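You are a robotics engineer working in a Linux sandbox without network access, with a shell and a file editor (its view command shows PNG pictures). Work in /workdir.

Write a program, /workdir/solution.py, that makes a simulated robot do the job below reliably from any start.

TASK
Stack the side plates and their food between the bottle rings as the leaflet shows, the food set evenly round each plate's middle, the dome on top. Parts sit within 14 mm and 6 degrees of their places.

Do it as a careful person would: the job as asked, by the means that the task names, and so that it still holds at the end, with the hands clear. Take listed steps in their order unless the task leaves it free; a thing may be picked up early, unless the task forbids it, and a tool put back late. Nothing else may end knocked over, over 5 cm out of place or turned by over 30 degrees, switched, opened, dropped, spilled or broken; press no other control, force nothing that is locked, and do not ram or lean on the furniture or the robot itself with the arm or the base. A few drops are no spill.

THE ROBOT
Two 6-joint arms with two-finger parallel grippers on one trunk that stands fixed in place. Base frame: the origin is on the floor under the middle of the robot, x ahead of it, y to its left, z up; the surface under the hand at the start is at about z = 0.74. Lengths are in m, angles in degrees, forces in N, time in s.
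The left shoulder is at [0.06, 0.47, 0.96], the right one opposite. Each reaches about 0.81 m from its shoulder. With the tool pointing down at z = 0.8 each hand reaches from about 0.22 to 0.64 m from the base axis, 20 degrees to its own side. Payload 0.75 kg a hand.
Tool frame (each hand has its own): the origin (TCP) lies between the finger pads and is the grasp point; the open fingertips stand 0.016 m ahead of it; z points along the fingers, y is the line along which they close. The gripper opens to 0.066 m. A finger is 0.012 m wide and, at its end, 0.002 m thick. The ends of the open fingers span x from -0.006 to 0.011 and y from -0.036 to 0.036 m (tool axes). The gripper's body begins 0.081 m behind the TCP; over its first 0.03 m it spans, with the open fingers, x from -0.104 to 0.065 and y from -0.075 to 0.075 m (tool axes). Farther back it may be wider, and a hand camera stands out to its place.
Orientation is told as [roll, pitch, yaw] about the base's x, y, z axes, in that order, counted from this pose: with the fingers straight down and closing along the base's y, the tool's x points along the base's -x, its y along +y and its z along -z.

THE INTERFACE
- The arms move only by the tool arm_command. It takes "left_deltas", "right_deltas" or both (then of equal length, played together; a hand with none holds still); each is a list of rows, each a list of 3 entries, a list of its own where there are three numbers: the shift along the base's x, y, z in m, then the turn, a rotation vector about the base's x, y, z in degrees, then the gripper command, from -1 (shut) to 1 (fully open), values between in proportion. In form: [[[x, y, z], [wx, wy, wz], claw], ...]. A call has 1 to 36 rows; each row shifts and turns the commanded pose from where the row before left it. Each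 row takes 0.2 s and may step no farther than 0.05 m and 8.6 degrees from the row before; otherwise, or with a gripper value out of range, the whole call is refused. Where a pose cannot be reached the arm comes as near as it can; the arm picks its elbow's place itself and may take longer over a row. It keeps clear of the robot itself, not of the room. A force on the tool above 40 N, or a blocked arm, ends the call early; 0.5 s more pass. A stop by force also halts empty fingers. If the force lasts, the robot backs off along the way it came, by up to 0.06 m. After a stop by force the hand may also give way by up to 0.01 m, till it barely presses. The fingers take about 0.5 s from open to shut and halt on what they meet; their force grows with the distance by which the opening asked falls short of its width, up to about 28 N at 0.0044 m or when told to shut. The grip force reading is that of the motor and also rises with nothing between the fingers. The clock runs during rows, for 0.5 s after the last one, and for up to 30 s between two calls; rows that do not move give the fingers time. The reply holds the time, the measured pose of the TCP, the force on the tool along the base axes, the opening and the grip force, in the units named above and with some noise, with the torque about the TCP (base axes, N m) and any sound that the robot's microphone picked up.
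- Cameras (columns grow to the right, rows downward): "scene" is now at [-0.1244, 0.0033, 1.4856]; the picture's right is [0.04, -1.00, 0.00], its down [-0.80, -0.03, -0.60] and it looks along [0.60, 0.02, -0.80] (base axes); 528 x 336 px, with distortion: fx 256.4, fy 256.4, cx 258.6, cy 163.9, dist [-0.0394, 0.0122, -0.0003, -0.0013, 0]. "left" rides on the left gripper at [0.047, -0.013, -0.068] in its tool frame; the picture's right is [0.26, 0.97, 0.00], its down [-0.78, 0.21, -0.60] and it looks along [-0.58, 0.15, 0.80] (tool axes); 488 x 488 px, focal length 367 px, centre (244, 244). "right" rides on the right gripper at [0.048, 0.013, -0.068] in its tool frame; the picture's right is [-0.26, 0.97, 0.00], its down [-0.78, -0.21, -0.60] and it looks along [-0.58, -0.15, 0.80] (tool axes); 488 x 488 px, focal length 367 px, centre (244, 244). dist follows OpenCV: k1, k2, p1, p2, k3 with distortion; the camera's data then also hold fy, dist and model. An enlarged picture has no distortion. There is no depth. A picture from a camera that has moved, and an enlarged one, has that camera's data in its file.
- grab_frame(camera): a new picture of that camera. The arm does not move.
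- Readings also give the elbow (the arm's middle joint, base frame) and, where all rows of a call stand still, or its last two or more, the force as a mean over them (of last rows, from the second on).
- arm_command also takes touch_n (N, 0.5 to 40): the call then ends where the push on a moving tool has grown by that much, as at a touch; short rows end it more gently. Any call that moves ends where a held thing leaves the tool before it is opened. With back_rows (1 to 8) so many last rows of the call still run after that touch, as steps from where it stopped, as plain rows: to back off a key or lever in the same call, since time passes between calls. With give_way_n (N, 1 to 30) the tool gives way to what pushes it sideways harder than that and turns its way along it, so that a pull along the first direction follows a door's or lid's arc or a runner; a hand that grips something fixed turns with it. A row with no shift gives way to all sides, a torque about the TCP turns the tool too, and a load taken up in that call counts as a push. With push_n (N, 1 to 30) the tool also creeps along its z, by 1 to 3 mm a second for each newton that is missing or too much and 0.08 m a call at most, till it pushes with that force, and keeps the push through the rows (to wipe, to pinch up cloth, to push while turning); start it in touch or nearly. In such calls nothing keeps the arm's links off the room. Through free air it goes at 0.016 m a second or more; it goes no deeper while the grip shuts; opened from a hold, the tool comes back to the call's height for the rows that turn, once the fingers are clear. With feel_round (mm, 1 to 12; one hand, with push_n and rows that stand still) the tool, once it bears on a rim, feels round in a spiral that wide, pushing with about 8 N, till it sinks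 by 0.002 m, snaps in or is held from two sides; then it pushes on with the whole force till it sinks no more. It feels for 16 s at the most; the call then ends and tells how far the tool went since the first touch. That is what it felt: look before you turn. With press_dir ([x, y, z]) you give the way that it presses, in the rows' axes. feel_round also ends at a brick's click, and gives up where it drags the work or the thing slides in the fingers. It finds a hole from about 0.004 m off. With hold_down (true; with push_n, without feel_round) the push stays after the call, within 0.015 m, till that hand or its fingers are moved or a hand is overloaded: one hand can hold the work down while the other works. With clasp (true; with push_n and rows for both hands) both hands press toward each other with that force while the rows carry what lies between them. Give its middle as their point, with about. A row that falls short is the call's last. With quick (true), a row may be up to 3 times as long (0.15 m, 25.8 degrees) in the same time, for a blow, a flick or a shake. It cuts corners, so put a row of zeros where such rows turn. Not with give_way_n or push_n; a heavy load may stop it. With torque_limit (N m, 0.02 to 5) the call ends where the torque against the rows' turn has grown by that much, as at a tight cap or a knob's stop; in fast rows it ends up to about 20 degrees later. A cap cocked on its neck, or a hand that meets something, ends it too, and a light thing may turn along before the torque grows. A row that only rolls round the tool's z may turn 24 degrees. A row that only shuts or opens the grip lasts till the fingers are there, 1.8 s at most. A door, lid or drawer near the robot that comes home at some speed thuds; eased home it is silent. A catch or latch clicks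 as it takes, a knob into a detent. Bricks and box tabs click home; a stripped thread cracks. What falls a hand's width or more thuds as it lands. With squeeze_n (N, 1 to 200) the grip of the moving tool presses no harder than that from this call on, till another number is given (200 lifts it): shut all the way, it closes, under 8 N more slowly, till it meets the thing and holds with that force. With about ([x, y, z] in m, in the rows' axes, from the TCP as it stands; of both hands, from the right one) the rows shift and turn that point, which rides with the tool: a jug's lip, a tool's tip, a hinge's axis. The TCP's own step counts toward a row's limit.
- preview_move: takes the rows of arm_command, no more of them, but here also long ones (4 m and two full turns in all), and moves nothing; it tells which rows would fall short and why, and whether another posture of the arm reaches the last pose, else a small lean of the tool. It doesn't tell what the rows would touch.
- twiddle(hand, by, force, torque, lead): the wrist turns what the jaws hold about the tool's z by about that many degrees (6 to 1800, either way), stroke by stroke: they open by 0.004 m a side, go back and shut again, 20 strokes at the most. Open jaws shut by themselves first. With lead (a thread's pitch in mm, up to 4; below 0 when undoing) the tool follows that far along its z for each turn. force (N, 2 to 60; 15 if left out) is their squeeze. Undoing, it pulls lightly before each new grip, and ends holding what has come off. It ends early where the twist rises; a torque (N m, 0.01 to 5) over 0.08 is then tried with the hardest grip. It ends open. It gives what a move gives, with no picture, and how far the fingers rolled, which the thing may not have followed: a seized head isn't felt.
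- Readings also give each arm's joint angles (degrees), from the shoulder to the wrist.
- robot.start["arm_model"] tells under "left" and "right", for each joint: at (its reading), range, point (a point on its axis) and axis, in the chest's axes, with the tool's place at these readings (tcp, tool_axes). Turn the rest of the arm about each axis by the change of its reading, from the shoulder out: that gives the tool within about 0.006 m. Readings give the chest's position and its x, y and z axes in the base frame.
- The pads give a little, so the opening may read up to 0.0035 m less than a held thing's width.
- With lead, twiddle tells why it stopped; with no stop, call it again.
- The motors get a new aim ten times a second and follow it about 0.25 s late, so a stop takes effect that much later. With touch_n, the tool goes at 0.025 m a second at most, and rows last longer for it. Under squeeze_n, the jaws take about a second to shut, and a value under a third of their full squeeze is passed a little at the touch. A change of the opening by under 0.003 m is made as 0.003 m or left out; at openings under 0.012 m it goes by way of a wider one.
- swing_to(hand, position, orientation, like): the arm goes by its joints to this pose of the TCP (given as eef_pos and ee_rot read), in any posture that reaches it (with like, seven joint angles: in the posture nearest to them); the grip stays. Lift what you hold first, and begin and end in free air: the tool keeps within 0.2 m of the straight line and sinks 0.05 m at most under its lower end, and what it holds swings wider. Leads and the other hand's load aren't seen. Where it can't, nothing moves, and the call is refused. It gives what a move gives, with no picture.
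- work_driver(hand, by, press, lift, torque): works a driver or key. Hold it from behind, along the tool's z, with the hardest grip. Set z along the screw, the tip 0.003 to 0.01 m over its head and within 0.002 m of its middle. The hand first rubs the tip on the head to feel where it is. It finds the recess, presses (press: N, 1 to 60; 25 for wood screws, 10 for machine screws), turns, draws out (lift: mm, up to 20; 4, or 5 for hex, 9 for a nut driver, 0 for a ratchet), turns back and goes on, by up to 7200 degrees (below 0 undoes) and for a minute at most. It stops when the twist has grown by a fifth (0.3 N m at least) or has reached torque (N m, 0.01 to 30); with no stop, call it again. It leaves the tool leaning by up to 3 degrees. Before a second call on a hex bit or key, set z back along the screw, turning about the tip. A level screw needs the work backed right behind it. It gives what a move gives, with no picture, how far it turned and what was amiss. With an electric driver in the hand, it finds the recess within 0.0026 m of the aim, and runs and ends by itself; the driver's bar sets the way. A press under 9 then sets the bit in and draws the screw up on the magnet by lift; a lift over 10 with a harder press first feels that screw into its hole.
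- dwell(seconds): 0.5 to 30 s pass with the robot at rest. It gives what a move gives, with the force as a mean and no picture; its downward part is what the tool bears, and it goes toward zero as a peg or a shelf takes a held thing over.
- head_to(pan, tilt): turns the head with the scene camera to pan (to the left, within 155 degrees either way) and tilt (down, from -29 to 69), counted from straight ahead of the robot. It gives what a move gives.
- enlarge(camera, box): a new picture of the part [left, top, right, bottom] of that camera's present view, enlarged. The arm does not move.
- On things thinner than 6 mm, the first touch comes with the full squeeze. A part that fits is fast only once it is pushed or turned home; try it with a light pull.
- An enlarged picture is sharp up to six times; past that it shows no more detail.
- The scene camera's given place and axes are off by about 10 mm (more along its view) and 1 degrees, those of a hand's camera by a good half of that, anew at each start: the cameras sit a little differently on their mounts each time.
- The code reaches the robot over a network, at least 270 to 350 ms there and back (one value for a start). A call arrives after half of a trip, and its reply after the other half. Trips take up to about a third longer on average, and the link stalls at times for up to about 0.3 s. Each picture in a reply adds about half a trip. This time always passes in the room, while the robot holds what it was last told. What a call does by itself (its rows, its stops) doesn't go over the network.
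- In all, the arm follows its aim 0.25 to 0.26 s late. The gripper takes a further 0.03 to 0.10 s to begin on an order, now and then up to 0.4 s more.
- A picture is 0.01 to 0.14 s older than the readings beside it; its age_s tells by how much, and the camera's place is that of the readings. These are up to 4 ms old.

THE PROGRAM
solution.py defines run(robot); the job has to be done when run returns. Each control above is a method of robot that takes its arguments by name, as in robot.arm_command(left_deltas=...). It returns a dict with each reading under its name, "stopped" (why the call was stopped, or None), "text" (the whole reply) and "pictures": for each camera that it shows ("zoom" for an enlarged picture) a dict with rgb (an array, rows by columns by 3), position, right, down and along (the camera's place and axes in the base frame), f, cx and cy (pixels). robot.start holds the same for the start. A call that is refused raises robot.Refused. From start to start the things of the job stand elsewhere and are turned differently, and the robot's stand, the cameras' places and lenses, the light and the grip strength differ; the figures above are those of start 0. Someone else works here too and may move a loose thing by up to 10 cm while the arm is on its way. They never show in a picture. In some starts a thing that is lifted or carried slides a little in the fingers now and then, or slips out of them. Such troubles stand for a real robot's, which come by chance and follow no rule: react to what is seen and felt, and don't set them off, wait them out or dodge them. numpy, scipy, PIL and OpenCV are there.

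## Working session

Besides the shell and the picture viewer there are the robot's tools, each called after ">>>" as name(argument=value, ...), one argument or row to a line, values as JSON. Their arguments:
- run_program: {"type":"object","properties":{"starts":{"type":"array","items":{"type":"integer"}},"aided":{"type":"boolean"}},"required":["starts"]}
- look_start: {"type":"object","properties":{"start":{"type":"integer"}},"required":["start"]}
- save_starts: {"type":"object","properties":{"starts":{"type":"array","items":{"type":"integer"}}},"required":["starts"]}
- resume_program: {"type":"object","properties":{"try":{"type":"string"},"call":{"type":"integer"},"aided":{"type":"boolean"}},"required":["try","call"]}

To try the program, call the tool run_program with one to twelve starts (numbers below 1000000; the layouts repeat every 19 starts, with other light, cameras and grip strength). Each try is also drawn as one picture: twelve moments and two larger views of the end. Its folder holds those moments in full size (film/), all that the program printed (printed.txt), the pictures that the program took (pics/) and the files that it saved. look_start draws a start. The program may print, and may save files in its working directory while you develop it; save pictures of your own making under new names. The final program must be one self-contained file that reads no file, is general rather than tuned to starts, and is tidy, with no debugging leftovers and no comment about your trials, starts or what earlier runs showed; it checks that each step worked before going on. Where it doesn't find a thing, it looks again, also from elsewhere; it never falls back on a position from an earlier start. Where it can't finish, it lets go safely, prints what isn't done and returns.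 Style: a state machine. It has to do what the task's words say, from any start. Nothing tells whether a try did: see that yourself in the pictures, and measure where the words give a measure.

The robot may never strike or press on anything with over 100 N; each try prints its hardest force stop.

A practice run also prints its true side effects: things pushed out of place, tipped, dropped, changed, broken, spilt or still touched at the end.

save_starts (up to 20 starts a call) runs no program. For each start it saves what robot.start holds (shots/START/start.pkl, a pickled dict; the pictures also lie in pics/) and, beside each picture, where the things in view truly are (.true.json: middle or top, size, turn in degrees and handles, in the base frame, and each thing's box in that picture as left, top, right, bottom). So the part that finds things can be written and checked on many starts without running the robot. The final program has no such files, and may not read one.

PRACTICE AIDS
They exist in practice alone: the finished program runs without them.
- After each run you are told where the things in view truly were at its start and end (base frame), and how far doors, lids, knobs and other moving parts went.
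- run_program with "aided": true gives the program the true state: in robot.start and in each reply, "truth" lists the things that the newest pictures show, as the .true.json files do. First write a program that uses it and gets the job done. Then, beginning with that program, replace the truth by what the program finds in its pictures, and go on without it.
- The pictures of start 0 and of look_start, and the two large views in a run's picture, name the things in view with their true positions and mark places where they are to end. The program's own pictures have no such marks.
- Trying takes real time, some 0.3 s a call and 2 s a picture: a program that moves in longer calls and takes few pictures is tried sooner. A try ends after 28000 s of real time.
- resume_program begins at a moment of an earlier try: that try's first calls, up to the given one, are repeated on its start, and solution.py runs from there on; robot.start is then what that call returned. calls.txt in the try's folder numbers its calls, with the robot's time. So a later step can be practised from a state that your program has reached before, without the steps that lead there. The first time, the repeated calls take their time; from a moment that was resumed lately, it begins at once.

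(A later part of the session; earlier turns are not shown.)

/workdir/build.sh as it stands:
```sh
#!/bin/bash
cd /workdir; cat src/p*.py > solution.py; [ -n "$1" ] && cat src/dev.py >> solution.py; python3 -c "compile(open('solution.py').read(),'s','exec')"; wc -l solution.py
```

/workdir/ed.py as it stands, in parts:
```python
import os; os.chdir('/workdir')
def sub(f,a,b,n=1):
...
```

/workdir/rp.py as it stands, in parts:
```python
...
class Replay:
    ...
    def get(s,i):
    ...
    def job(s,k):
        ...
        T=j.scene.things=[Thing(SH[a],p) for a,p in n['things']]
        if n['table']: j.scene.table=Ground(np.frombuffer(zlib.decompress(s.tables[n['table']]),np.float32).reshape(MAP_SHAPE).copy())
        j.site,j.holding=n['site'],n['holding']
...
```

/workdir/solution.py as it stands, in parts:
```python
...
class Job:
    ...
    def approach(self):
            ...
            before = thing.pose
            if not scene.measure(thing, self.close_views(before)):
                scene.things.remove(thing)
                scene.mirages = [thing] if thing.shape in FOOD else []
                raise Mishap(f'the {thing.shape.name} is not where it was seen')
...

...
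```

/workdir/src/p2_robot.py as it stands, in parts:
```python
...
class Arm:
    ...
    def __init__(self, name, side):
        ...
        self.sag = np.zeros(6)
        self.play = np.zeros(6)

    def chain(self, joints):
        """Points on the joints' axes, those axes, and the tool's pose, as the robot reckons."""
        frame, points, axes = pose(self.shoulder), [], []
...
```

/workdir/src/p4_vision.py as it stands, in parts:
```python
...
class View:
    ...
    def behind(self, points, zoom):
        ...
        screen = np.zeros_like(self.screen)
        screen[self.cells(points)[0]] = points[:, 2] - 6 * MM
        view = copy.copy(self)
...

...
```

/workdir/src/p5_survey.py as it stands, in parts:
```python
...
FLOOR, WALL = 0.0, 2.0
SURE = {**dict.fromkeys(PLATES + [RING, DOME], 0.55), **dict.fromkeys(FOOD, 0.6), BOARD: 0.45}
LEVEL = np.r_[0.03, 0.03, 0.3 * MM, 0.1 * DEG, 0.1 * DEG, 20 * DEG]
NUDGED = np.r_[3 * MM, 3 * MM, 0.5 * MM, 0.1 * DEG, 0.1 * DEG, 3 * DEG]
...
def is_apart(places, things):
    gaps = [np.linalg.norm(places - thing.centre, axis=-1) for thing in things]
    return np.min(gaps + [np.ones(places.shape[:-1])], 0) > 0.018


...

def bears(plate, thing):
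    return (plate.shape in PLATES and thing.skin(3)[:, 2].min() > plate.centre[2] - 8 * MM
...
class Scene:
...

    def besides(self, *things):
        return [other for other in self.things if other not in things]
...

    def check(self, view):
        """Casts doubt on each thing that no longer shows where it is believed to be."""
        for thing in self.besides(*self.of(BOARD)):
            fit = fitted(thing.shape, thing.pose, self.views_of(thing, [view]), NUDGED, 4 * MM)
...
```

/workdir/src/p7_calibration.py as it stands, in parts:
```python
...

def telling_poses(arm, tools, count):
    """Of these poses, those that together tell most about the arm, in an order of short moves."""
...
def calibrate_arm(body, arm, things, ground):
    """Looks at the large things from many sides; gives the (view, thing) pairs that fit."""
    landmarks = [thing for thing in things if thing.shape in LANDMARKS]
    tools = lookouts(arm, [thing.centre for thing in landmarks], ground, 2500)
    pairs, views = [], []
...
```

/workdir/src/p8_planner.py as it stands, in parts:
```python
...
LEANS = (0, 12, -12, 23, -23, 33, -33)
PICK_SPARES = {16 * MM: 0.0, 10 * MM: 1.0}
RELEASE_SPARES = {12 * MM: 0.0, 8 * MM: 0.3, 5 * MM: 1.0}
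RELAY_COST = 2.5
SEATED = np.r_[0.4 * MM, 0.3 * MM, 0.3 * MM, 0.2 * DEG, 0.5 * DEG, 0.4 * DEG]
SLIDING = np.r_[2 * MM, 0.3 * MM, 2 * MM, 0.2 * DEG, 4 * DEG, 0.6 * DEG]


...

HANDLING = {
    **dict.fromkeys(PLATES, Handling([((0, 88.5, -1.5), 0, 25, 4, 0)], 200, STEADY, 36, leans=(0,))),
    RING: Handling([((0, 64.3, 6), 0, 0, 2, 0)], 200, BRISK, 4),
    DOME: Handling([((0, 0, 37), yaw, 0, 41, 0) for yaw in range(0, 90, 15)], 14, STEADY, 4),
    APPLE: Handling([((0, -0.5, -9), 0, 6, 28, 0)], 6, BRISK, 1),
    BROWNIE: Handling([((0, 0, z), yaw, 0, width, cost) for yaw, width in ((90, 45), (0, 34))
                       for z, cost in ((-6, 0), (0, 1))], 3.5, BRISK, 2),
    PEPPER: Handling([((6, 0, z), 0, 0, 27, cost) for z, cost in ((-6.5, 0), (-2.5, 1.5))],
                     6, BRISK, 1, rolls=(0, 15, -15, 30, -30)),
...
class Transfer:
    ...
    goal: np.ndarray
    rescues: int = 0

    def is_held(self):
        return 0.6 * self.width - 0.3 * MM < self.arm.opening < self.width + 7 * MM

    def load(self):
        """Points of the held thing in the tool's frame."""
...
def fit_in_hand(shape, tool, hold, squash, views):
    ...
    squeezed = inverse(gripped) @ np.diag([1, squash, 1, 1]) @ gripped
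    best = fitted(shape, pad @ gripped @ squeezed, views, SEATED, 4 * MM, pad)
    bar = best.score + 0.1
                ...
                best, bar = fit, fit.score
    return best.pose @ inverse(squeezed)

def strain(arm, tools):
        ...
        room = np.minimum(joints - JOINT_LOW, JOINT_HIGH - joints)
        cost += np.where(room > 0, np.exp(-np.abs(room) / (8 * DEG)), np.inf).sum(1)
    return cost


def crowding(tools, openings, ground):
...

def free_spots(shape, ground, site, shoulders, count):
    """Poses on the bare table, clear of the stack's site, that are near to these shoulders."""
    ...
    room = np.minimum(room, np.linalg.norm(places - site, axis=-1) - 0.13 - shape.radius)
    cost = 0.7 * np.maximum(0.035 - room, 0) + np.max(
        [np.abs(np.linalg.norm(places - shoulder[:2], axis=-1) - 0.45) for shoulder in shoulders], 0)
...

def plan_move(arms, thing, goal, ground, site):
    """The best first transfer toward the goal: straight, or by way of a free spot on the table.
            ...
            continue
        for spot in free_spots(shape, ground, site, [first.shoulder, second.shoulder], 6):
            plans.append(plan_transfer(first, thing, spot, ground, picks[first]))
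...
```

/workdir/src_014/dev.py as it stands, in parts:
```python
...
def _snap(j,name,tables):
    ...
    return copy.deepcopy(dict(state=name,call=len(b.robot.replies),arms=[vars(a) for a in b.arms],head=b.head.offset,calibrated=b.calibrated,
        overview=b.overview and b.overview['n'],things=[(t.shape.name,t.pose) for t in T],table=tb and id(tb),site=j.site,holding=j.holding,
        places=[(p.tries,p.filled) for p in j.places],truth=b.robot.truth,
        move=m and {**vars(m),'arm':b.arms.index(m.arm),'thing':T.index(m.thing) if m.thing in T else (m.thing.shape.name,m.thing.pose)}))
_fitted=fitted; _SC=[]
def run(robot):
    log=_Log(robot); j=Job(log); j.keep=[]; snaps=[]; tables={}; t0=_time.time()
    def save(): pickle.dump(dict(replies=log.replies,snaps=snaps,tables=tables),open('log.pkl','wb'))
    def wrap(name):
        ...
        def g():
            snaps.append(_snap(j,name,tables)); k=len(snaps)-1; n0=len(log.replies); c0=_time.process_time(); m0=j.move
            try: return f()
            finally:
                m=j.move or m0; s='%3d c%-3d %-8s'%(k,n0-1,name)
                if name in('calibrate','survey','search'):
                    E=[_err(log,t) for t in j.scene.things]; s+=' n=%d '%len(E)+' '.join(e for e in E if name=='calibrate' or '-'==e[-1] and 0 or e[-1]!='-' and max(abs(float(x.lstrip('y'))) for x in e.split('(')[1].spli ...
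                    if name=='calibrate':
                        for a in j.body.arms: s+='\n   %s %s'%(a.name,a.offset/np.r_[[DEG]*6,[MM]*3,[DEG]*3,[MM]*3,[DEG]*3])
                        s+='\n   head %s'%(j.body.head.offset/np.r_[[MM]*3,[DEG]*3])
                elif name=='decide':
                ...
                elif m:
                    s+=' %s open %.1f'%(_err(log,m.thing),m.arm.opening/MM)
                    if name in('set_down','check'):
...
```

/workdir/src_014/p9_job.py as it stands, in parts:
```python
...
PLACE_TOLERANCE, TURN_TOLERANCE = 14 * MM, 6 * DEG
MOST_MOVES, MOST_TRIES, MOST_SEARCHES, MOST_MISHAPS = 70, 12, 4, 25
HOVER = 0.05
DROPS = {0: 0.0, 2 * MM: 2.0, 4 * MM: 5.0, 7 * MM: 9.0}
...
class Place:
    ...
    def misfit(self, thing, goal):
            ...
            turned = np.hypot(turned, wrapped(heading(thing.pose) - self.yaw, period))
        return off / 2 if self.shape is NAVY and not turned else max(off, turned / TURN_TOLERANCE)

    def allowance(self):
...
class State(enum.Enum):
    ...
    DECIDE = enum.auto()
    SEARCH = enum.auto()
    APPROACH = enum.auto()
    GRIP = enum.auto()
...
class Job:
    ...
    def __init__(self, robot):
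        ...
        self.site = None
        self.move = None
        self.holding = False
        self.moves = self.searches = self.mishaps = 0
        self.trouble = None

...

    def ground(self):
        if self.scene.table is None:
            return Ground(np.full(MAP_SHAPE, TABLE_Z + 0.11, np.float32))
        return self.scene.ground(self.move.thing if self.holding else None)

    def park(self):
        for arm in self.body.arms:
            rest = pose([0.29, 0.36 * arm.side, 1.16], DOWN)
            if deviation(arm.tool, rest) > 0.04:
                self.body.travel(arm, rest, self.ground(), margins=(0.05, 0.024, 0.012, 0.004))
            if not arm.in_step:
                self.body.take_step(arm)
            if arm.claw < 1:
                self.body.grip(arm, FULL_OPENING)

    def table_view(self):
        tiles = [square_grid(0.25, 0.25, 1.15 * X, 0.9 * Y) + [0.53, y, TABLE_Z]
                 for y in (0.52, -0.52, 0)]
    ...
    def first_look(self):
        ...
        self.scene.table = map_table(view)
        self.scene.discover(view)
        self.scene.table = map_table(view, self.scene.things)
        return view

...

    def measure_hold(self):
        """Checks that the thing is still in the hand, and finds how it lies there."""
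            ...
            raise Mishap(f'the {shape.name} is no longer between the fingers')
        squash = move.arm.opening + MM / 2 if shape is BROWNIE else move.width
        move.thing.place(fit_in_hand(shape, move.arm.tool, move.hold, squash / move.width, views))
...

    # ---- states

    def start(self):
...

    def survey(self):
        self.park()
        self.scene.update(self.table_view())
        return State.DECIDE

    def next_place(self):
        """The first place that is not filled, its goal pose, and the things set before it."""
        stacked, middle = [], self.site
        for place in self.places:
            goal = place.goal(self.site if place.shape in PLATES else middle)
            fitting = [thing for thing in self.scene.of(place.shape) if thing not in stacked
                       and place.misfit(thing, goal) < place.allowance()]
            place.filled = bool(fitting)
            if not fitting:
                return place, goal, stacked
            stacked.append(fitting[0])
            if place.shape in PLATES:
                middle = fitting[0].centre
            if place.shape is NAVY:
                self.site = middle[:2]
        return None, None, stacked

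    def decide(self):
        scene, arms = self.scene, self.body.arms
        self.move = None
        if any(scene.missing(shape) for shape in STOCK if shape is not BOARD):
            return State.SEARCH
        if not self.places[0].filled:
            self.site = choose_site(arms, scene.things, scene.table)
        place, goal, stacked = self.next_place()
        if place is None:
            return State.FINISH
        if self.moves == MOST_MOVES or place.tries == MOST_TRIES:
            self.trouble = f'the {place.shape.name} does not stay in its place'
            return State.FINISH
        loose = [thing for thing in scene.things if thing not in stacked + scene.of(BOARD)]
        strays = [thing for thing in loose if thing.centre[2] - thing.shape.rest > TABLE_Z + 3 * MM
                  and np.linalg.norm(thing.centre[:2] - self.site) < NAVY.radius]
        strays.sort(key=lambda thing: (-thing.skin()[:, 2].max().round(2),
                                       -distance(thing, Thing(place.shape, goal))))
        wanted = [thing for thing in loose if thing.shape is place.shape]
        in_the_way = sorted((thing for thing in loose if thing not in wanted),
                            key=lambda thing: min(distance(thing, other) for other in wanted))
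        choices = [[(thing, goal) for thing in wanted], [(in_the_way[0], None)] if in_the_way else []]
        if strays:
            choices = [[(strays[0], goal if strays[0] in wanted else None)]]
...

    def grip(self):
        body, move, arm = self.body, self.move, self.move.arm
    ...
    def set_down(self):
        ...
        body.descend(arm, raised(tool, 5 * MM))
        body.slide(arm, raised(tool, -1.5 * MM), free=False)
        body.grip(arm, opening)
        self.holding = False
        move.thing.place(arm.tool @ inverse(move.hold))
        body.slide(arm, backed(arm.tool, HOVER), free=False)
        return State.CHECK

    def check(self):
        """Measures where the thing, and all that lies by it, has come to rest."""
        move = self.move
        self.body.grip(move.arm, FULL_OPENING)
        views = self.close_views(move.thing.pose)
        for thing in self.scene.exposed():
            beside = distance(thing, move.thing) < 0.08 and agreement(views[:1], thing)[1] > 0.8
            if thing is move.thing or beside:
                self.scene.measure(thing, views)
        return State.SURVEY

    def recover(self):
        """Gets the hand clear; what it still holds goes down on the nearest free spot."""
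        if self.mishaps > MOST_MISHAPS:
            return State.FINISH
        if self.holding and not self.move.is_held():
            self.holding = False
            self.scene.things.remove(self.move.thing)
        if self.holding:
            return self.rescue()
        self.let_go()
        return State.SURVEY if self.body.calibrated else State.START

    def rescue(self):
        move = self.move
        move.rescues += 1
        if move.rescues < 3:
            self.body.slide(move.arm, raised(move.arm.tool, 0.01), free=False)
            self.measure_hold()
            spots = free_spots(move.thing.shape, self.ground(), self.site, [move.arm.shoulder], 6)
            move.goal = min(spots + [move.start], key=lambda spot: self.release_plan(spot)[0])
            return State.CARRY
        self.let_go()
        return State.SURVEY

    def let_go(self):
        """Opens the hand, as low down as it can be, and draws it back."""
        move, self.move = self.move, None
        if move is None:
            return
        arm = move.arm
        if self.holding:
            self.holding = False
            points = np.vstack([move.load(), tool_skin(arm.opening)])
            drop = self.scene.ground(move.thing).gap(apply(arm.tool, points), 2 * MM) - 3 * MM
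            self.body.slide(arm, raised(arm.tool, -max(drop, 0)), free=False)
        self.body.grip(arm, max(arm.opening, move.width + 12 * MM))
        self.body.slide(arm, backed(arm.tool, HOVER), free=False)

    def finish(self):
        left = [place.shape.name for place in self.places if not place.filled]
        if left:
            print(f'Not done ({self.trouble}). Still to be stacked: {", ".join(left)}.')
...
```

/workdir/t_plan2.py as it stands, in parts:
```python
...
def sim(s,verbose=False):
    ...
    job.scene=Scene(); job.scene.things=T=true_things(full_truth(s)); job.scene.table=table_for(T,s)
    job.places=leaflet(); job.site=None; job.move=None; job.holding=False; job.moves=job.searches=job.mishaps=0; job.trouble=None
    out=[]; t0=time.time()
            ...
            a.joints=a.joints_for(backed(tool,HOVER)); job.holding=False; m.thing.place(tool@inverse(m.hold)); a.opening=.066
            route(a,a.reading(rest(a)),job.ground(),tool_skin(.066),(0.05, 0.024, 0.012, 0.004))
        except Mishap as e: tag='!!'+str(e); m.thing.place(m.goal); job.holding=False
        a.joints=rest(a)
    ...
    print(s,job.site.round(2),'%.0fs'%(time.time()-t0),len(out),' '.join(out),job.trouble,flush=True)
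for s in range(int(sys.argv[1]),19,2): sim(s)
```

```bash
cd /workdir; python3 - <<'EOF'
from ed import *
sub('p4','points[:, 2] - 6 * MM','points[:, 2] - 3.5 * MM')
EOF
cat > t_in.py <<'EOF'
"inspect-like test with the calibration views"
from rp import *
runs=['012_start1','012_start2','012_start9','014_start0','014_start10','014_start11','014_start3','014_start5','014_start7','012_start4']
rng=np.random.default_rng(int(sys.argv[1]))
for d in runs[int(sys.argv[1])::2]:
    r=Replay(d); k=next(i for i,s in enumerate(r.snaps) if s['state']=='decide'); j=r.job(k); end=r.i; J=[a.joints for a in j.body.arms]; V=[]
    for i in range(end):
        q=r.replies[i]
        if 'left_width' in q: j.body.read(q)
        if q['call']=='grab_frame': r.i=i; V.append(j.body.hand_view(j.body.arms[q['kw']['camera']=='right']))
    r.i=[i for i in range(end) if r.replies[i]['call']=='enlarge'][-3]; j.site=None; top=j.table_view(); r.truth=r.snaps[k]['truth']
    done=set()
    for t in j.scene.things:
        if t.shape is BOARD or t.shape in done: continue
        vs=sorted([v for v in V if j.scene.shows(t,[v])>.6],key=lambda v:np.linalg.norm(v.camera[:3,3]-t.centre))[:3]
        if len(vs)<2: continue
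        done.add(t.shape)
        P=t.pose; a=rng.uniform(0,6.3); t.place(nudged(P,np.r_[.1*np.cos(a),.1*np.sin(a),0,0,0,rng.uniform(0,6)])); t0=time.process_time()
        ok=j.scene.measure(t,vs+[top],.12); dt=time.process_time()-t0
        s='%s %-6s n%d dist %.2f ok%d s%.2f err %.0f %.0fs'%(d[4:],t.shape.name[:6],len(vs),np.linalg.norm(vs[0].camera[:3,3]-P[:3,3]),ok,t.score,np.linalg.norm(t.centre-P[:3,3])/MM,dt)
        t.place(P); t.doubtful=False
        if t.shape in FOOD:
            g=Thing(t.shape,nudged(P,np.r_[.06*np.cos(a),.06*np.sin(a),0,0,0,1])); j.scene.things.append(g); j.scene.measure(g,vs+[top],.12); j.scene.things.remove(g); s+=' | phantom %.2f'%g.score
        print(s,flush=True)
        for v in vs+[top]: v.cache.clear()
EOF
time (timeout 570 python3 t_in.py 0 > v/a0.txt 2>&1 &  timeout 570 python3 t_in.py 1 > v/a1.txt 2>&1; wait); cat v/a0.txt v/a1.txt | sort -k2,2 -s
```

```text
start1 apple  n3 dist 0.20 ok1 s0.73 err 0 9s | phantom 0.32
start9 apple  n3 dist 0.21 ok1 s0.77 err 0 11s | phantom 0.22
start10 apple  n3 dist 0.19 ok1 s0.75 err 2 8s | phantom 0.25
start3 apple  n3 dist 0.31 ok1 s0.78 err 1 8s | phantom 0.33
start7 apple  n3 dist 0.22 ok1 s0.69 err 1 10s | phantom 0.26
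start2 apple  n3 dist 0.24 ok1 s0.72 err 1 10s | phantom 0.33
start0 apple  n3 dist 0.24 ok1 s0.70 err 1 10s | phantom 0.11
start11 apple  n3 dist 0.24 ok1 s0.77 err 1 7s | phantom 0.32
start5 apple  n3 dist 0.22 ok1 s0.81 err 1 8s | phantom 0.22
start4 apple  n3 dist 0.18 ok1 s0.74 err 1 10s | phantom 0.28
start1 bottle n3 dist 0.25 ok1 s0.90 err 3 13s
start9 bottle n3 dist 0.25 ok1 s0.91 err 2 13s
start10 bottle n3 dist 0.25 ok1 s0.93 err 1 12s
start3 bottle n3 dist 0.25 ok1 s0.92 err 1 10s
start7 bottle n3 dist 0.24 ok1 s0.93 err 1 14s
start2 bottle n3 dist 0.30 ok1 s0.91 err 0 14s
start0 bottle n3 dist 0.28 ok1 s0.91 err 2 14s
start11 bottle n3 dist 0.27 ok1 s0.93 err 1 12s
start5 bottle n3 dist 0.33 ok1 s0.93 err 2 10s
start4 bottle n3 dist 0.26 ok1 s0.90 err 2 14s
start1 browni n3 dist 0.36 ok1 s0.79 err 2 6s | phantom 0.59
start9 browni n3 dist 0.43 ok1 s0.79 err 1 6s | phantom 0.52
start10 browni n3 dist 0.24 ok1 s0.80 err 1 4s | phantom 0.55
start3 browni n3 dist 0.47 ok1 s0.87 err 1 5s | phantom 0.35
start7 browni n3 dist 0.21 ok1 s0.79 err 2 6s | phantom 0.53
start2 browni n3 dist 0.45 ok1 s0.83 err 1 5s | phantom 0.35
start0 browni n3 dist 0.20 ok1 s0.78 err 1 6s | phantom 0.43
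start11 browni n3 dist 0.35 ok1 s0.80 err 1 4s | phantom 0.48
start5 browni n3 dist 0.22 ok1 s0.87 err 0 6s | phantom 0.32
start4 browni n3 dist 0.26 ok1 s0.85 err 1 6s | phantom 0.63
start1 dome   n3 dist 0.24 ok1 s0.84 err 1 13s
start9 dome   n3 dist 0.24 ok1 s0.83 err 2 13s
start10 dome   n3 dist 0.26 ok1 s0.82 err 3 9s
start3 dome   n3 dist 0.25 ok1 s0.84 err 3 9s
start7 dome   n3 dist 0.28 ok1 s0.87 err 3 13s
start2 dome   n3 dist 0.26 ok1 s0.82 err 3 13s
start0 dome   n3 dist 0.26 ok1 s0.84 err 1 13s
start11 dome   n3 dist 0.28 ok1 s0.83 err 2 9s
start5 dome   n3 dist 0.30 ok1 s0.87 err 2 9s
start4 dome   n3 dist 0.26 ok1 s0.80 err 3 13s
start1 navy p n3 dist 0.59 ok1 s0.86 err 8 2s
start9 navy p n2 dist 0.30 ok1 s0.90 err 2 2s
start10 navy p n3 dist 0.32 ok1 s0.87 err 1 2s
start3 navy p n3 dist 0.26 ok1 s0.88 err 2 2s
start7 navy p n3 dist 0.59 ok1 s0.84 err 2 2s
start2 navy p n3 dist 0.58 ok1 s0.80 err 1 2s
start0 navy p n3 dist 0.38 ok1 s0.84 err 0 2s
start11 navy p n3 dist 0.32 ok1 s0.90 err 2 2s
start5 navy p n3 dist 0.36 ok1 s0.89 err 1 2s
start1 pale b n3 dist 0.29 ok1 s0.94 err 5 2s
start9 pale b n3 dist 0.34 ok1 s0.96 err 1 2s
start10 pale b n2 dist 0.33 ok1 s0.95 err 0 2s
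start3 pale b n3 dist 0.34 ok1 s0.96 err 0 2s
start7 pale b n3 dist 0.38 ok1 s0.96 err 2 2s
start2 pale b n3 dist 0.30 ok1 s0.94 err 1 2s
start0 pale b n3 dist 0.33 ok1 s0.94 err 1 2s
start11 pale b n3 dist 0.32 ok1 s0.96 err 1 2s
start5 pale b n3 dist 0.46 ok1 s0.95 err 1 2s
start1 patter n3 dist 0.25 ok1 s0.73 err 10 2s
start9 patter n3 dist 0.26 ok1 s0.88 err 1 2s
start10 patter n3 dist 0.25 ok1 s0.81 err 3 2s
start3 patter n3 dist 0.44 ok1 s0.89 err 2 2s
start7 patter n3 dist 0.53 ok1 s0.84 err 2 2s
start2 patter n3 dist 0.28 ok1 s0.76 err 5 2s
start0 patter n3 dist 0.29 ok1 s0.84 err 2 2s
start11 patter n3 dist 0.24 ok1 s0.77 err 3 2s
start5 patter n3 dist 0.27 ok1 s0.84 err 2 2s
start4 patter n3 dist 0.22 ok1 s0.83 err 4 3s
start1 pepper n3 dist 0.36 ok1 s0.76 err 1 4s | phantom 0.25
start9 pepper n3 dist 0.16 ok1 s0.79 err 1 4s | phantom 0.20
start10 pepper n3 dist 0.18 ok1 s0.83 err 1 3s | phantom 0.27
start3 pepper n3 dist 0.23 ok1 s0.84 err 2 4s | phantom 0.28
start7 pepper n3 dist 0.39 ok1 s0.76 err 2 4s | phantom 0.30
start2 pepper n3 dist 0.19 ok1 s0.80 err 2 4s | phantom 0.22
start0 pepper n2 dist 0.42 ok1 s0.81 err 1 3s | phantom 0.26
start11 pepper n3 dist 0.48 ok1 s0.83 err 1 3s | phantom 0.31
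start5 pepper n3 dist 0.22 ok1 s0.87 err 1 4s | phantom 0.19
start4 pepper n3 dist 0.20 ok1 s0.84 err 1 4s | phantom 0.30
real	5m44.638s
user	11m17.235s
sys	0m2.120s
```

```bash
cd /workdir; cat > /tmp/e2.py <<'EOF'
import sys; sys.path.insert(0,'/workdir')
from ed import *
sub('p5','''SURE = {**dict.fromkeys(PLATES + [RING, DOME], 0.55), **dict.fromkeys(FOOD, 0.6), BOARD: 0.45}''',
'''SURE = {**dict.fromkeys(PLATES + [RING, DOME], 0.55),
        APPLE: 0.58, BROWNIE: 0.66, PEPPER: 0.6, BOARD: 0.45}''')
sub('p5','''    gaps = [np.linalg.norm(places - thing.centre, axis=-1) for thing in things]
    return np.min(gaps + [np.ones(places.shape[:-1])], 0) > 0.018
''','''    gaps = [np.linalg.norm(places - thing.centre, axis=-1) - 1.7 * thing.shape.rest
            for thing in things]
    return np.min(gaps + [np.ones(places.shape[:-1])], 0) > 0
''')
sub('p5','''def bears(plate, thing):''','''def reach_toward(thing, point):
    """How near the thing comes to a point, as seen from above."""
    return np.linalg.norm(thing.skin(3)[:, :2] - point[:2], axis=1).min()


def bears(plate, thing):''')
sub('p2','''        self.play = np.zeros(6)

''','''        self.play = np.zeros(6)
        self.failed_grasps = []

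''')
sub('p7','''def telling_poses(''','''def vantages(arm, point, ground, count, draws):
    """Tool poses that look at a point: from above first, then from sides as unlike as can be."""
    tools = lookouts(arm, [point], ground, draws)
    tools = tools[(tools @ arm.mount)[:, 2, 2] < -0.6]
    ways = (tools @ arm.mount)[:, :3, 2]
    chosen = list(ways[:, 2].argsort()[:1])
    while len(chosen) < min(count, len(tools)):
        chosen.append((ways @ ways[chosen].T).max(1).argmin())
    return tools[chosen]


def telling_poses(''')
# ---- p8
sub('p8','PICK_SPARES = {16 * MM: 0.0, 10 * MM: 1.0}','PICK_SPARES = {16 * MM: 0.0, 10 * MM: 1.0, 6 * MM: 3.0}')
sub('p8','''SLIDING = np.r_''','''PINCHED = np.r_[1 * MM, 0.3 * MM, 1.5 * MM, 1.5 * DEG, 1.5 * DEG, 0.6 * DEG]
SLIDING = np.r_''')
sub('p8','RELAY_COST = 2.5\n','RELAY_COST = 2.5\nPLATE_WALL = 3.8 * MM\nDROOP = 2.7 * DEG / MM\n')
between('p8','HANDLING = {','    BROWNIE: Handling','''HANDLING = {
    **dict.fromkeys(PLATES, Handling([((0, 87.2, -4.2), 0, 25, 3.8, 0), ((0, 88.5, -1.5), 0, 25, 3.8, 3)],
                                     200, STEADY, 36, leans=(0,))),
    RING: Handling([((0, 64.3, 6), 0, 0, 2, 0)], 200, BRISK, 4),
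    DOME: Handling([((0, 0, 37), yaw, 0, 41, 0) for yaw in range(0, 90, 15)], 14, STEADY, 4),
    APPLE: Handling([((0, -0.5, -10.5), 0, 6, 28, 0), ((0, 0, -6), 0, 10, 27, 2.5),
                     ((0, -5, -11), 90, 0, 56, 4)], 6, BRISK, 1),
''')
sub('p8','''    rescues: int = 0

''','''    droop: float = 0.0
    rescues: int = 0

''')
sub('p8','''    def load(self):''','''    def allow_for_droop(self):
        """A plate that sags in the grip pries the fingers open."""
        droop = DROOP * max(self.arm.opening - PLATE_WALL, 0)
        spin = (self.droop - droop) * np.sign(inverse(self.hold)[1, 3]) * X
        self.hold, self.droop = self.hold @ pose(PAD) @ turn(spin) @ pose(-PAD), droop

    def load(self):''')
between('p8','    best = fitted(shape, pad @ gripped @ squeezed','    return best.pose @ inverse(squeezed)','''    if shape in PLATES:
        return fitted(shape, pad @ gripped, views, PINCHED, 7 * MM, pad).pose
    best = fitted(shape, pad @ gripped @ squeezed, views, SEATED, 4 * MM, pad)
    bar = max(best.score + 0.15, 0.65)
    for along, down, swing in itertools.product((0, -0.008, 0.008), (0, 0.008), (0, -15, 15)):
        if bar < 0.9:
            start = pad @ pose(along * X + down * Z) @ turn(swing * DEG * Y) @ gripped @ squeezed
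            fit = fitted(shape, start, views, SLIDING, 5 * MM, pad)
            if fit.score > bar and fit.visible > 0.3:
                best, bar = fit, fit.score
''')
sub('p8','''        cost += np.where(room > 0, np.exp(-np.abs(room) / (8 * DEG)), np.inf).sum(1)
''','''        cost += np.where(room > 0, np.exp(-np.abs(room) / (8 * DEG)), np.inf).sum(1)
    for failed in arm.failed_grasps:
        cost += 2 * (np.abs((tools - failed) * [0.1, 0.1, 0.1, 1]).max((1, 2)) < 0.012)
''')
between('p8','def free_spots(','    cost = 0.7 *','''def free_spots(shape, ground, keep_clear, shoulders, count):
    """Poses on the bare table, well away from the points to keep clear, near these shoulders."""
    places = cell_centres()[::4, ::4]
    room = room_on_table(ground)[::4, ::4] - shape.radius
    for point in keep_clear:
        room = np.minimum(room, np.linalg.norm(places - point[:2], axis=-1) - 0.13 - shape.radius)
''')
sub('p8','def plan_move(arms, thing, goal, ground, site):','def plan_move(arms, thing, goal, ground, keep_clear):')
sub('p8','free_spots(shape, ground, site, [first','free_spots(shape, ground, keep_clear, [first')
# ---- p9
sub('p9','MOST_MOVES, MOST_TRIES, MOST_SEARCHES, MOST_MISHAPS = 70, 12, 4, 25\n',
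 'MOST_MOVES, MOST_TRIES, MOST_INSPECTIONS, MOST_SEARCHES, MOST_MISHAPS = 70, 10, 60, 4, 25\nSTRAY_REACH = 0.12\n')
sub('p9','''        return off / 2 if self.shape is NAVY and not turned else max(off, turned / TURN_TOLERANCE)
''','''        return max(off / (3 if self.shape is NAVY else 1), turned / TURN_TOLERANCE)
''')
sub('p9','''    SEARCH = enum.auto()
''','''    INSPECT = enum.auto()
    SEARCH = enum.auto()
''')
sub('p9','''        self.move = None
        self.holding = False
        self.moves = self.searches = self.mishaps = 0
''','''        self.place = None
        self.move = None
        self.holding = False
        self.moves = self.inspections = self.searches = self.mishaps = 0
''')
between('p9','    def ground(self):','    def table_view','''    def ground(self):
        if self.scene.table is None:
            return Ground(np.zeros(MAP_SHAPE, np.float32)).blanketed()
        return self.scene.ground(self.move.thing if self.holding else None)

    def park(self):
        for arm in self.body.arms:
            rest = pose([0.29, 0.36 * arm.side, 1.16], DOWN)
            if deviation(arm.tool, rest) > 0.04:
                self.body.travel(arm, rest, self.ground().blanketed(),
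                                 margins=(0.05, 0.024, 0.012, 0.004))
            if not arm.in_step:
                self.body.take_step(arm)
            if arm.claw < 1:
                self.body.grip(arm, FULL_OPENING)

''')
sub('p9','''        self.scene.discover(view)
        self.scene.table = map_table(view, self.scene.things)
''','''        for thing in self.scene.discover(view):
            thing.doubtful = not is_sure(thing) or is_toppled(thing)
        self.scene.table = map_table(view, self.scene.things)
''')
sub('p9','''    def measure_hold(self):''','''    def views_from_sides(self, arm, point, count):
        ground, views = self.ground().blanketed(), []
        for tool in vantages(arm, point, ground, count, 600 + self.inspections + self.searches):
            self.body.travel(arm, tool, ground, margins=(0.05, 0.024))
            views.append(self.body.hand_view(arm))
        return views

    def measure_hold(self):''')
sub('p9','''        squash = move.arm.opening''','''        if shape in PLATES:
            move.allow_for_droop()
        squash = move.arm.opening''')
sub('p9','''    # ---- states
''','''    def next_place(self):
        """The first place that is not filled, its goal pose, and the things that are stacked."""
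        stacked, middle = [], self.site
        for _, group in itertools.groupby(self.places, lambda place: (place.shape, place.storey)):
            empty = []
            for place in group:
                goal = place.goal(self.site if place.shape in PLATES else middle)
                fitting = [thing for thing in self.scene.of(place.shape)
                           if place.misfit(thing, goal) < place.allowance()]
                place.filled = bool(fitting)
                stacked += fitting[:1]
                empty += [] if fitting else [(place, goal)]
            if empty:
                return *empty[0], stacked
            if place.shape in PLATES:
                middle = stacked[-1].centre
            if place.shape is NAVY:
                self.site = middle[:2]
        return None, None, stacked

    def tasks(self, goal, loose):
        """Lists of (thing, goal) to choose from, the more welcome list first.

        What lies astray on the stack comes first, from the top down.
        """
        wanted = [thing for thing in loose if thing.shape is self.place.shape]
        strays = [thing for thing in loose if reach_toward(thing, self.site) < 0.08]
        if not strays or self.place.shape is NAVY:
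            return [[(thing, goal) for thing in wanted]]
        tops = {thing: thing.skin()[:, 2].max() for thing in strays}
        upper = [thing for thing in strays if tops[thing] > max(tops.values()) - 0.01]
        room = apply(goal, self.place.shape.skin)
        fitting = [thing for thing in upper if thing in wanted
                   and self.scene.table.bearing(set(strays) - {thing}).gap(room, 0) > 0]
        return [[(thing, goal) for thing in fitting], [(thing, None) for thing in upper]]

    def best_move(self, tasks, without=(), keep_clear=()):
        """The best move of the first list that has one, as if the things `without` were gone."""
        for choice in tasks:
            plans = [plan_move(self.body.arms, thing, goal, self.scene.ground(thing, *without),
                               [self.site, *keep_clear])
                     for thing, goal in choice
                     if not any(bears(thing, other) for other in self.scene.besides(thing, *without))]
            if any(plans):
                return min(filter(None, plans), key=lambda plan: plan.cost)
        return None

    def clearing_move(self, tasks, loose):
        """A move that sets aside a thing for which none of the tasks can be done."""
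        blocked = [thing for thing, _ in tasks[-1]]
        points = [thing.centre for thing in blocked] + [self.site]
        near = sorted((thing for thing in loose if thing not in blocked),
                      key=lambda thing: min(reach_toward(thing, point) for point in points))
        for count in range(1, min(len(near), 6) + 1):
            if self.best_move(tasks, near[:count]):
                return self.best_move([[(thing, None)] for thing in near[count - 1::-1]], (), points)
        return None

    def give_up(self, trouble):
        self.trouble = trouble
        return State.FINISH

    # ---- states
''')
sub('p9','''if thing.shape in LANDMARKS]
        if len''','''
                     if thing.shape in LANDMARKS and is_sure(thing)]
        if len''')
sub('p9','''self.scene.things 
''','''self.scene.things
''')
between('p9','    def survey(self):','    def grip(self):','''    def survey(self):
        """With the hands out of the way, checks what is believed and looks for what is missing."""
        self.park()
        view = self.table_view()
        self.scene.check(view)
        for thing in self.scene.discover(view):
            thing.doubtful = thing.shape is not BOARD
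        return State.DECIDE

    def decide(self):
        scene = self.scene
        self.move = None
        if scene.doubtful():
            return State.INSPECT
        if scene.lacking():
            return State.SEARCH
        if not self.places[0].filled:
            self.site = choose_site(self.body.arms, scene.things, scene.table)
        self.place, goal, stacked = self.next_place()
        if self.place is None:
            return State.FINISH
        if self.moves == MOST_MOVES or self.place.tries == MOST_TRIES:
            return self.give_up(f'the {self.place.shape.name} does not stay in its place')
        loose = scene.besides(*stacked, *scene.of(BOARD))
        tasks = self.tasks(goal, loose)
        self.move = self.best_move(tasks)
        if not self.move:
            for thing, _ in tasks[-1]:
                thing.doubtful = not thing.seen_close
            if scene.doubtful():
                return State.INSPECT
            self.move = self.clearing_move(tasks, loose)
        if not self.move:
            return self.give_up(f'no hand can bring the {self.place.shape.name} to its place')
        self.moves += 1
        return State.APPROACH

    def inspect(self):
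        """Looks from several sides at a thing that is in doubt, and for it round about."""
        scene = self.scene
        thing = min(scene.doubtful(), key=lambda thing: (thing.shape in FOOD, thing.centre[2]))
        self.inspections += 1
        if self.inspections > MOST_INSPECTIONS:
            return self.give_up(f'the {thing.shape.name} cannot be made out')
        views = [self.body.scene_view(thing.centre + circle(STRAY_REACH + thing.shape.radius, 0))]
        for arm in sorted(self.body.arms, key=lambda arm: -arm.side * thing.centre[1]):
            if len(views) < 3:
                views += self.views_from_sides(arm, thing.centre, 3)
                self.park()
        if not scene.measure(thing, views, STRAY_REACH):
            if scene.shows(thing, views) > 0.3:
                scene.things.remove(thing)
                scene.mirages.append(thing)
            thing.doubtful, thing.seen_close = False, True
        return State.SURVEY

    def search(self):
        """Looks for what is missing with the hands' cameras, and then again with the head's."""
        scene = self.scene
        self.searches += 1
        if self.searches > MOST_SEARCHES:
            return self.give_up('not found: ' + ', '.join(shape.name for shape in scene.lacking()))
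        scene.mirages.clear()
        for arm in self.body.arms:
            for x, y in itertools.product((0.36, 0.58), (0.1, 0.35, 0.6)):
                point = np.array([x, y * arm.side, TABLE_Z])
                for view in self.views_from_sides(arm, point, 1) if scene.lacking() else []:
                    for thing in scene.discover(view):
                        thing.doubtful = True
                        if not is_sure(thing):
                            scene.things.remove(thing)
            self.park()
        return State.SURVEY

    def approach(self):
        """Hovers over the thing and looks, till it lies where the grasp was planned for."""
        body, scene, arm, thing = self.body, self.scene, self.move.arm, self.move.thing
        for _ in range(4):
            hover = backed(self.move.start @ self.move.hold, HOVER)
            body.travel(arm, hover, scene.ground())
            body.settle(arm, hover, 3 * MM)
            before = thing.pose
            scene.check(self.table_view(), thing)
            if scene.doubtful() or not scene.measure(thing, self.close_views(before)):
                raise Mishap(f'the {scene.doubtful()[0].shape.name} is not where it was seen')
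            change = twist_between(before, thing.pose)
            self.move.start = thing.pose @ inverse(before) @ self.move.start
            if np.linalg.norm(change[:3]) < 4 * MM and np.linalg.norm(change[3:]) < 6 * DEG:
                return State.GRIP
            plan = plan_transfer(arm, thing, self.move.goal, scene.ground(thing))
            if not np.isfinite(plan.cost):
                break
            self.move = plan
        raise Mishap(f'there is no sure grasp on the {thing.shape.name}')

''')
sub('p9','''        body.slide(arm, raised(tool, -1.5 * MM), free=False)
''','''        body.slide(arm, raised(tool, -0.5 * MM), free=False)
''')
sub('p9','''        move.thing.place(arm.tool @ inverse(move.hold))
        body.slide(arm, backed''','''        self.place.tries += 1
        move.thing.place(arm.tool @ inverse(move.hold))
        move.thing.doubtful, move.thing.usual_misfit = True, 0.0
        body.slide(arm, backed''')
between('p9','    def check(self):','    def rescue(','''    def check(self):
        """Measures where the thing, and all that lies by it, has come to rest."""
        scene, moved = self.scene, self.move.thing
        self.body.grip(self.move.arm, FULL_OPENING)
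        views = self.close_views(moved.pose)
        scene.measure(moved, views)
        for thing in scene.besides(moved, *scene.of(BOARD)):
            if distance(thing, moved) < 0.08 and scene.shows(thing, views[:1]) > 0.8:
                scene.measure(thing, views)
        scene.mirages.clear()
        self.move = None
        return State.SURVEY

    def recover(self):
        """Gets the hand clear; what it still holds goes down on the nearest free spot."""
        if self.mishaps > MOST_MISHAPS:
            return State.FINISH
        if self.holding and self.move.is_held() and self.move.rescues < 2:
            return self.rescue()
        self.let_go()
        return State.SURVEY if self.body.calibrated else State.START

''')
between('p9','    def rescue(','    def finish(','''    def rescue(self):
        move = self.move
        move.rescues += 1
        self.body.slide(move.arm, raised(move.arm.tool, 0.01), free=False)
        self.measure_hold()
        spots = free_spots(move.thing.shape, self.ground(), [self.site], [move.arm.shoulder], 6)
        move.goal = min(spots + [move.start], key=lambda spot: self.release_plan(spot)[0])
        return State.CARRY

    def let_go(self):
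        """Opens the hand, as low down as it can be, and draws it back."""
        move, self.move = self.move, None
        if move is None:
            return
        arm, thing = move.arm, move.thing
        arm.failed_grasps.append(move.start @ move.hold)
        if self.holding:
            self.holding = False
            ground, frame = self.scene.ground(thing), arm.tool @ inverse(move.hold)
            fall = np.clip(ground.gap(apply(frame, thing.shape.skin), 0), 0, frame[2, 3] - TABLE_Z)
            thing.place(raised(frame, -fall))
            thing.doubtful = True
            if move.is_held():
                room = ground.gap(apply(arm.tool, tool_skin(arm.opening)), 2 * MM)
                self.body.slide(arm, raised(arm.tool, -max(min(fall, room) - 3 * MM, 0)), free=False)
        self.body.grip(arm, max(arm.opening, move.width + 12 * MM))
        self.body.slide(arm, backed(arm.tool, HOVER), free=False)

''')
sub('p5','''    def besides(self, *things):''','''    def lacking(self):
        return [shape for shape in STOCK if shape is not BOARD and self.missing(shape)]

    def besides(self, *things):''')
sub('p5','''    def check(self, view):
        """Casts doubt on each thing that no longer shows where it is believed to be."""
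        for thing in self.besides(*self.of(BOARD)):''','''    def check(self, view, *without):
        """Casts doubt on each thing that no longer shows where it is believed to be."""
        for thing in self.besides(*without, *self.of(BOARD)):''')
EOF
python3 /tmp/e2.py; ./build.sh; cat t_plan.py
```

```text
2173 solution.py
from lib import *
def table_for(T,s):
    c=cell_centres(); h=np.full(MAP_SHAPE,TABLE_Z,np.float32); navy=[t for t in T if t.shape is NAVY][0]
    wall=-.67 if s in(4,5,9,10,13,15) else -.83; front=min(t.skin()[:,0].min() for t in T if t.shape is BOARD)-.1
    h[c[...,0]<front]=FLOOR; h[(c[...,1]<wall)|(c[...,1]>wall+1.34)]=WALL
    h[(c[...,0]>navy.centre[0]+.15)&(abs(c[...,1]-navy.centre[1]-.32)<.22)]=WALL
    return Ground(h)
if __name__=='__main__':
  ims=[]
  arms=[Arm('left',1),Arm('right',-1)]
  for a in arms: a.joints=a.solve(pose([.29,.36*a.side,1.16],DOWN))
  for s in range(19):
    T=true_things(full_truth(s)); tb=table_for(T,s); site=choose_site(arms,T,tb); g=tb.bearing(T)
    im=cv2.cvtColor(((g.grown[0]-.72)*2000).clip(0,255).astype(np.uint8),cv2.COLOR_GRAY2RGB)
    if site is not None:
        i,j=Ground.cells(site); cv2.circle(im,(int(j),int(i)),48,(255,0,0),2); print(s,site,np.linalg.norm(site-arms[1].shoulder[:2]).round(3),(room_on_table(tb.bearing([t for t in T if t.shape is not NAVY]))[i,j]-.0955).round(3))
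    ims.append(np.ascontiguousarray(im[90:420,100:900][::-1,::-1]))
  mont(ims,4,'v/o.png',(480,198))
```

```bash
cd /workdir; cat > /tmp/e3.py <<'EOF'
import sys; sys.path.insert(0,'/workdir')
from ed import *
sub('p9','self.place.tries += 1\n','self.place.tries += move.thing.shape is self.place.shape\n')
sub('p9','''            scene.check(self.table_view(), thing)
            if scene.doubtful() or not scene.measure(thing, self.close_views(before)):
                raise Mishap(f'the {scene.doubtful()[0].shape.name} is not where it was seen')
''','''            if not scene.measure(thing, self.close_views(before)):
                raise Mishap(f'the {thing.shape.name} is not where it was seen')
''')
sub('p9','''< 6 * DEG:
                return State.GRIP
''','''< 6 * DEG:
                scene.check(self.table_view(), thing)
                for other in scene.doubtful():
                    raise Mishap(f'the {other.shape.name} seems to have been moved')
                return State.GRIP
''')
d='src/dev.py'
sub(d,"things=[(t.shape.name,t.pose) for t in T],","things=[(t.shape.name,t.pose) for t in T],flags=[(t.doubtful,t.seen_close,t.usual_misfit) for t in T],place=j.place and j.places.index(j.place),")
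between(d,"                if name in('calibrate','survey','search'):","                    if name=='calibrate':","""                if name=='inspect':
                    s+=' %s -> %s s%.2f %s'%(e0,_err(log,d0),d0.score,'' if d0 in j.scene.things else 'REMOVED')
                elif name in('calibrate','survey','search'):
                    s+=' n=%d '%len(j.scene.things)+' '.join('?'*int(t.doubtful)+_err(log,t) for t in j.scene.things if name=='calibrate' and t.shape not in FOOD or t.doubtful or _far(log,j,t))
""")
sub(d,"m0=j.move\n            try: return f()","""m0=j.move
            if name=='inspect': d0=min(j.scene.doubtful(),key=lambda t:(t.shape in FOOD,t.centre[2])); e0=_err(log,d0)
            try:
                if name=='carry': _inject(j,rng)
                if name=='survey' and DOUBT and j.moves>j.seen:
                    j.seen=j.moves
                    for t in j.scene.things:
                        if t.shape is not BOARD and reach_toward(t,j.site)<.08 and rng.random()<DOUBT: t.doubtful=True
                return f()""")
sub(d,"s+=' %s open %.1f'%(_err(log,m.thing),m.arm.opening/MM)","s+=' %s open %.1f'%(_err(log,m.thing),m.arm.opening/MM)+(' s%.2f'%m.thing.score if name in('approach','check') else '')")
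sub(d,"_fitted=fitted; _SC=[]\n","""def _far(log,j,t):
    def e(t):
        c=[u['centre']-t.centre for u in log.truth if _shape(u['name']) is t.shape]
        return min(c,key=np.linalg.norm) if c else None
    E=[x for x in map(e,j.scene.things) if x is not None]; x=e(t)
    return x is not None and 5*MM<np.linalg.norm(x-np.median(E,axis=0))
DROP={}; DOUBT=0
def _inject(j,rng):
    m=j.move; a=m.arm; key=next((k for k in DROP if k in m.thing.shape.name),None)
    if key is None or j.dropped.count(key)>=DROP[key][0] or rng.random()>DROP[key][1]: return
    j.dropped.append(key); c,tool,_=j.release_plan(m.goal)
    path=route(a,raised(tool,.035),j.ground(),np.vstack([tool_skin(a.opening),m.load()])); n=int(rng.uniform(*DROP[key][2])*41)+9
    j.body.follow(a,path[:n],HANDLING[m.thing.shape].pace); j.body.grip(a,FULL_OPENING); j.body.slide(a,backed(a.tool,.02)); j.body.grip(a,0)
    raise Mishap('INJECTED drop at %s'%(a.tool[:3,3]*100).round())
""")
sub(d,"j.keep=[];","j.keep=[]; j.dropped=[]; j.seen=0; rng=np.random.default_rng(int(robot.start['pictures']['scene']['rgb'].sum()));")
sub('/workdir/rp.py',"        if n['table']:","""        for t,f in zip(T,n.get('flags',[])): t.doubtful,t.seen_close,t.usual_misfit=f
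        if n.get('place') is not None: j.place=j.places[n['place']]
        if n['table']:""")
open('/workdir/build.sh','w').write('''#!/bin/bash
cd /workdir; cat src/p*.py > solution.py; [ -n "$1" ] && { cat src/dev.py; echo "$2"; } >> solution.py; python3 -c "compile(open('solution.py').read(),'s','exec')"; wc -l solution.py
''')
sub('/workdir/t_plan2.py',"job.moves=job.searches","job.place=None; job.moves=job.inspections=job.searches")
sub('/workdir/t_plan2.py',"job.ground(),tool_skin(.066),(0.05","job.ground().blanketed(),tool_skin(.066),(0.05")
EOF
python3 /tmp/e3.py; ./build.sh dev; python3 -m pyflakes solution.py 2>&1 | head
time (python3 t_plan2.py 0 > v/a0.txt 2>&1 &  python3 t_plan2.py 1 > v/a1.txt 2>&1; wait); cat v/a0.txt v/a1.txt | sort -n
```

```text
2265 solution.py
python3.13: No module named pyflakes
0 [ 0.51 -0.64] 16s 16 naR=2 apR=1 apR=1 apR=1 riL>3 riR=1 paL>6 paR=2 brR=0 brR=0 riL>3 riR=0 paR=2 peR=0 peR=4 doR=0 None
1 [ 0.44 -0.61] 15s 15 naR=2 apR=1 apR=1 apR=1 riR=2 paL>6 paR=2 brR=0 brR=0 riL>4 riR=1 paR=2 peR=1 peR=1 doR=0 None
2 [ 0.46 -0.6 ] 15s 15 naR=2 apR=1 apR=1 apR=1 riR=3 paL>6 paR=2 brR=0 brR=0 riL>4 riR=2 paR=2 peR=1 peR=2 doR=0 None
3 [ 0.52 -0.6 ] 14s 15 naR=2 apR=1 apR=1 apR=1 riR=3 paL>6 paR=2 brR=0 brR=0 riL>3 riR=1 paR=2 peR=0 peR=3 doR=0 None
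4 [ 0.46 -0.47] 21s 16 naR=3 apR=2 apR=5 apR=6 riL>8 riR=3 paL>7 paR=2 brR=0 brR=1 riL>8 riR=3 paR=2 peR=1 peR=1 doR=0 None
5 [ 0.46 -0.48] 22s 16 naR=2 apR=1 apR=2 apR=3 riL>5 riR=1 paL>6 paR=2 brR=0 brR=0 riL>5 riR=1 paR=2 peR=1 peR=1 doR=0 None
6 [ 0.43 -0.61] 16s 15 naR=2 apR=1 apR=1 apR=1 riR=1 paL>6 paR=2 brR=0 brR=1 riL>3 riR=0 paR=2 peR=1 peR=1 doR=0 None
7 [ 0.43 -0.62] 15s 15 naR=2 apR=1 apR=1 apR=1 riR=2 paL>6 paR=2 brR=0 brR=0 riL>4 riR=1 paR=2 peR=0 peR=1 doR=0 None
8 [ 0.42 -0.65] 15s 15 naR=2 apR=1 apR=1 apR=1 riR=1 paL>6 paR=2 brR=0 brR=1 riL>3 riR=1 paR=2 peR=0 peR=1 doR=0 None
9 [ 0.49 -0.47] 21s 16 naR=2 apR=2 apR=5 apR=6 riL>8 riR=3 paL>7 paR=2 brR=0 brR=1 riL>8 riR=3 paR=2 peR=1 peR=1 doR=0 None
10 [ 0.46 -0.48] 24s 16 naR=2 apR=2 apR=5 apR=7!!the right hand has no clear path riL>8 riR=3 paL>7 paR=2 brR=0 brR=1 riL>8 riR=3 paR=2 peR=1 peR=1 doR=0 None
11 [0.52 0.34] 80s 22 naR>7 naL=3 apL=3 apR>4 apL=1 apR>4 apL=1 riL=0 paL=2 brR>3 brL=0 brR>3 brL=0 riL=0 paR>6 paL=2 peR>4 peL=1 peR>4 peL=1 doR>3 doL=0 None
12 [ 0.52 -0.66] 15s 15 naR=2 apR=1 apR=1 apR=1 riR=2 paL>6 paR=2 brR=0 brR=0 riL>3 riR=1 paR=2 peR=0 peR=1 doR=0 None
13 [ 0.44 -0.5 ] 18s 16 naR=2 apR=1 apR=2 apR=3 riL>5 riR=1 paL>6 paR=2 brR=0 brR=0 riL>5 riR=1 paR=2 peR=1 peR=1 doR=0 None
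14 [ 0.52 -0.59] 15s 15 naR=2 apR=1 apR=1 apR=1 riR=1 paL>6 paR=2 brR=0 brR=0 riL>4 riR=1 paR=2 peR=0 peR=3 doR=0 None
15 [ 0.52 -0.51] 14s 16 naR=2 apR=1 apR=1 apR=3 riL>7 riR=4 paL>7 paR=2 brR=0 brR=1 riL>7 riR=4 paR=2 peR=3 peR=3 doR=0 None
16 [ 0.46 -0.62] 15s 15 naR=2 apR=1 apR=1 apR=1 riR=1 paL>6 paR=2 brR=0 brR=0 riL>3 riR=0 paR=2 peR=0 peR=1 doR=0 None
17 [ 0.5  -0.66] 15s 15 naR=2 apR=1 apR=1 apR=1 riL>3 riR=1 paR=3 brR=0 brR=0 riL>3 riR=0 paR=2 peR=0 peR=1 doR=0 None
18 [ 0.5  -0.64] 15s 15 naR=2 apR=1 apR=1 apR=1 riR=1 paL>6 paR=2 brR=0 brR=0 riL>3 riR=0 paR=2 peR=0 peR=1 doR=0 None
real	3m35.917s
user	6m13.598s
sys	0m6.367s
```

```bash
cd /workdir; python3 - <<'EOF'
import re
s=open('t_plan2.py').read()
s=s.replace("except Mishap as e: tag='!!'+str(e);","except Mishap as e: tag='!!L%d'%e.__traceback__.tb_lineno+str(e)+str((m.start@m.hold)[:3].round(2))+str(a.joints/DEG);")
s=s.replace("for s in range(int(sys.argv[1]),19,2): sim(s)","if __name__=='__main__':\n  for s in (range(int(sys.argv[1]),19,2) if len(sys.argv)<3 else map(int,sys.argv[1:])): sim(s)")
open('t_plan2.py','w').write(s)
EOF
python3 t_plan2.py 10 4; sed -n 10,18p t_plan2.py | cut -c1-150
```

```text
10 [ 0.46 -0.48] 21s 16 naR=2 apR=2 apR=5 apR=7!!L16the right hand has no clear path[[-0.13 -0.99 -0.04  0.41]
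 [-0.83  0.09  0.55  0.08]
 [-0.54  0.1  -0.83  0.77]][ -16.4525   39.7992   86.4325   18.3119   82.7707 -141.728 ] riL>8 riR=3 paL>7 paR=2 brR=0 brR=1 riL>8 riR=3 paR=2 peR=1 peR=1 doR=0 None
4 [ 0.46 -0.47] 20s 16 naR=3 apR=2 apR=5 apR=6 riL>8 riR=3 paL>7 paR=2 brR=0 brR=1 riL>8 riR=3 paR=2 peR=1 peR=1 doR=0 None
    while job.decide() is State.APPROACH:
        m=job.move; a=m.arm; g=m.start@m.hold; tag=''
        try:
            route(a,backed(g,HOVER),job.scene.ground(),tool_skin(.066)); a.joints=a.joints_for(raised(g,.03)); job.holding=True; a.opening=m.width
            c,tool,op=job.release_plan(m.goal); p=route(a,raised(tool,.035),job.ground(),np.vstack([tool_skin(a.opening),m.load()]))
            a.joints=a.joints_for(backed(tool,HOVER)); job.holding=False; m.thing.place(tool@inverse(m.hold)); a.opening=.066
            route(a,a.reading(rest(a)),job.ground().blanketed(),tool_skin(.066),(0.05, 0.024, 0.012, 0.004))
        except Mishap as e: tag='!!L%d'%e.__traceback__.tb_lineno+str(e)+str((m.start@m.hold)[:3].round(2))+str(a.joints/DEG); m.thing.place(m.goal); 
        a.joints=rest(a)
```

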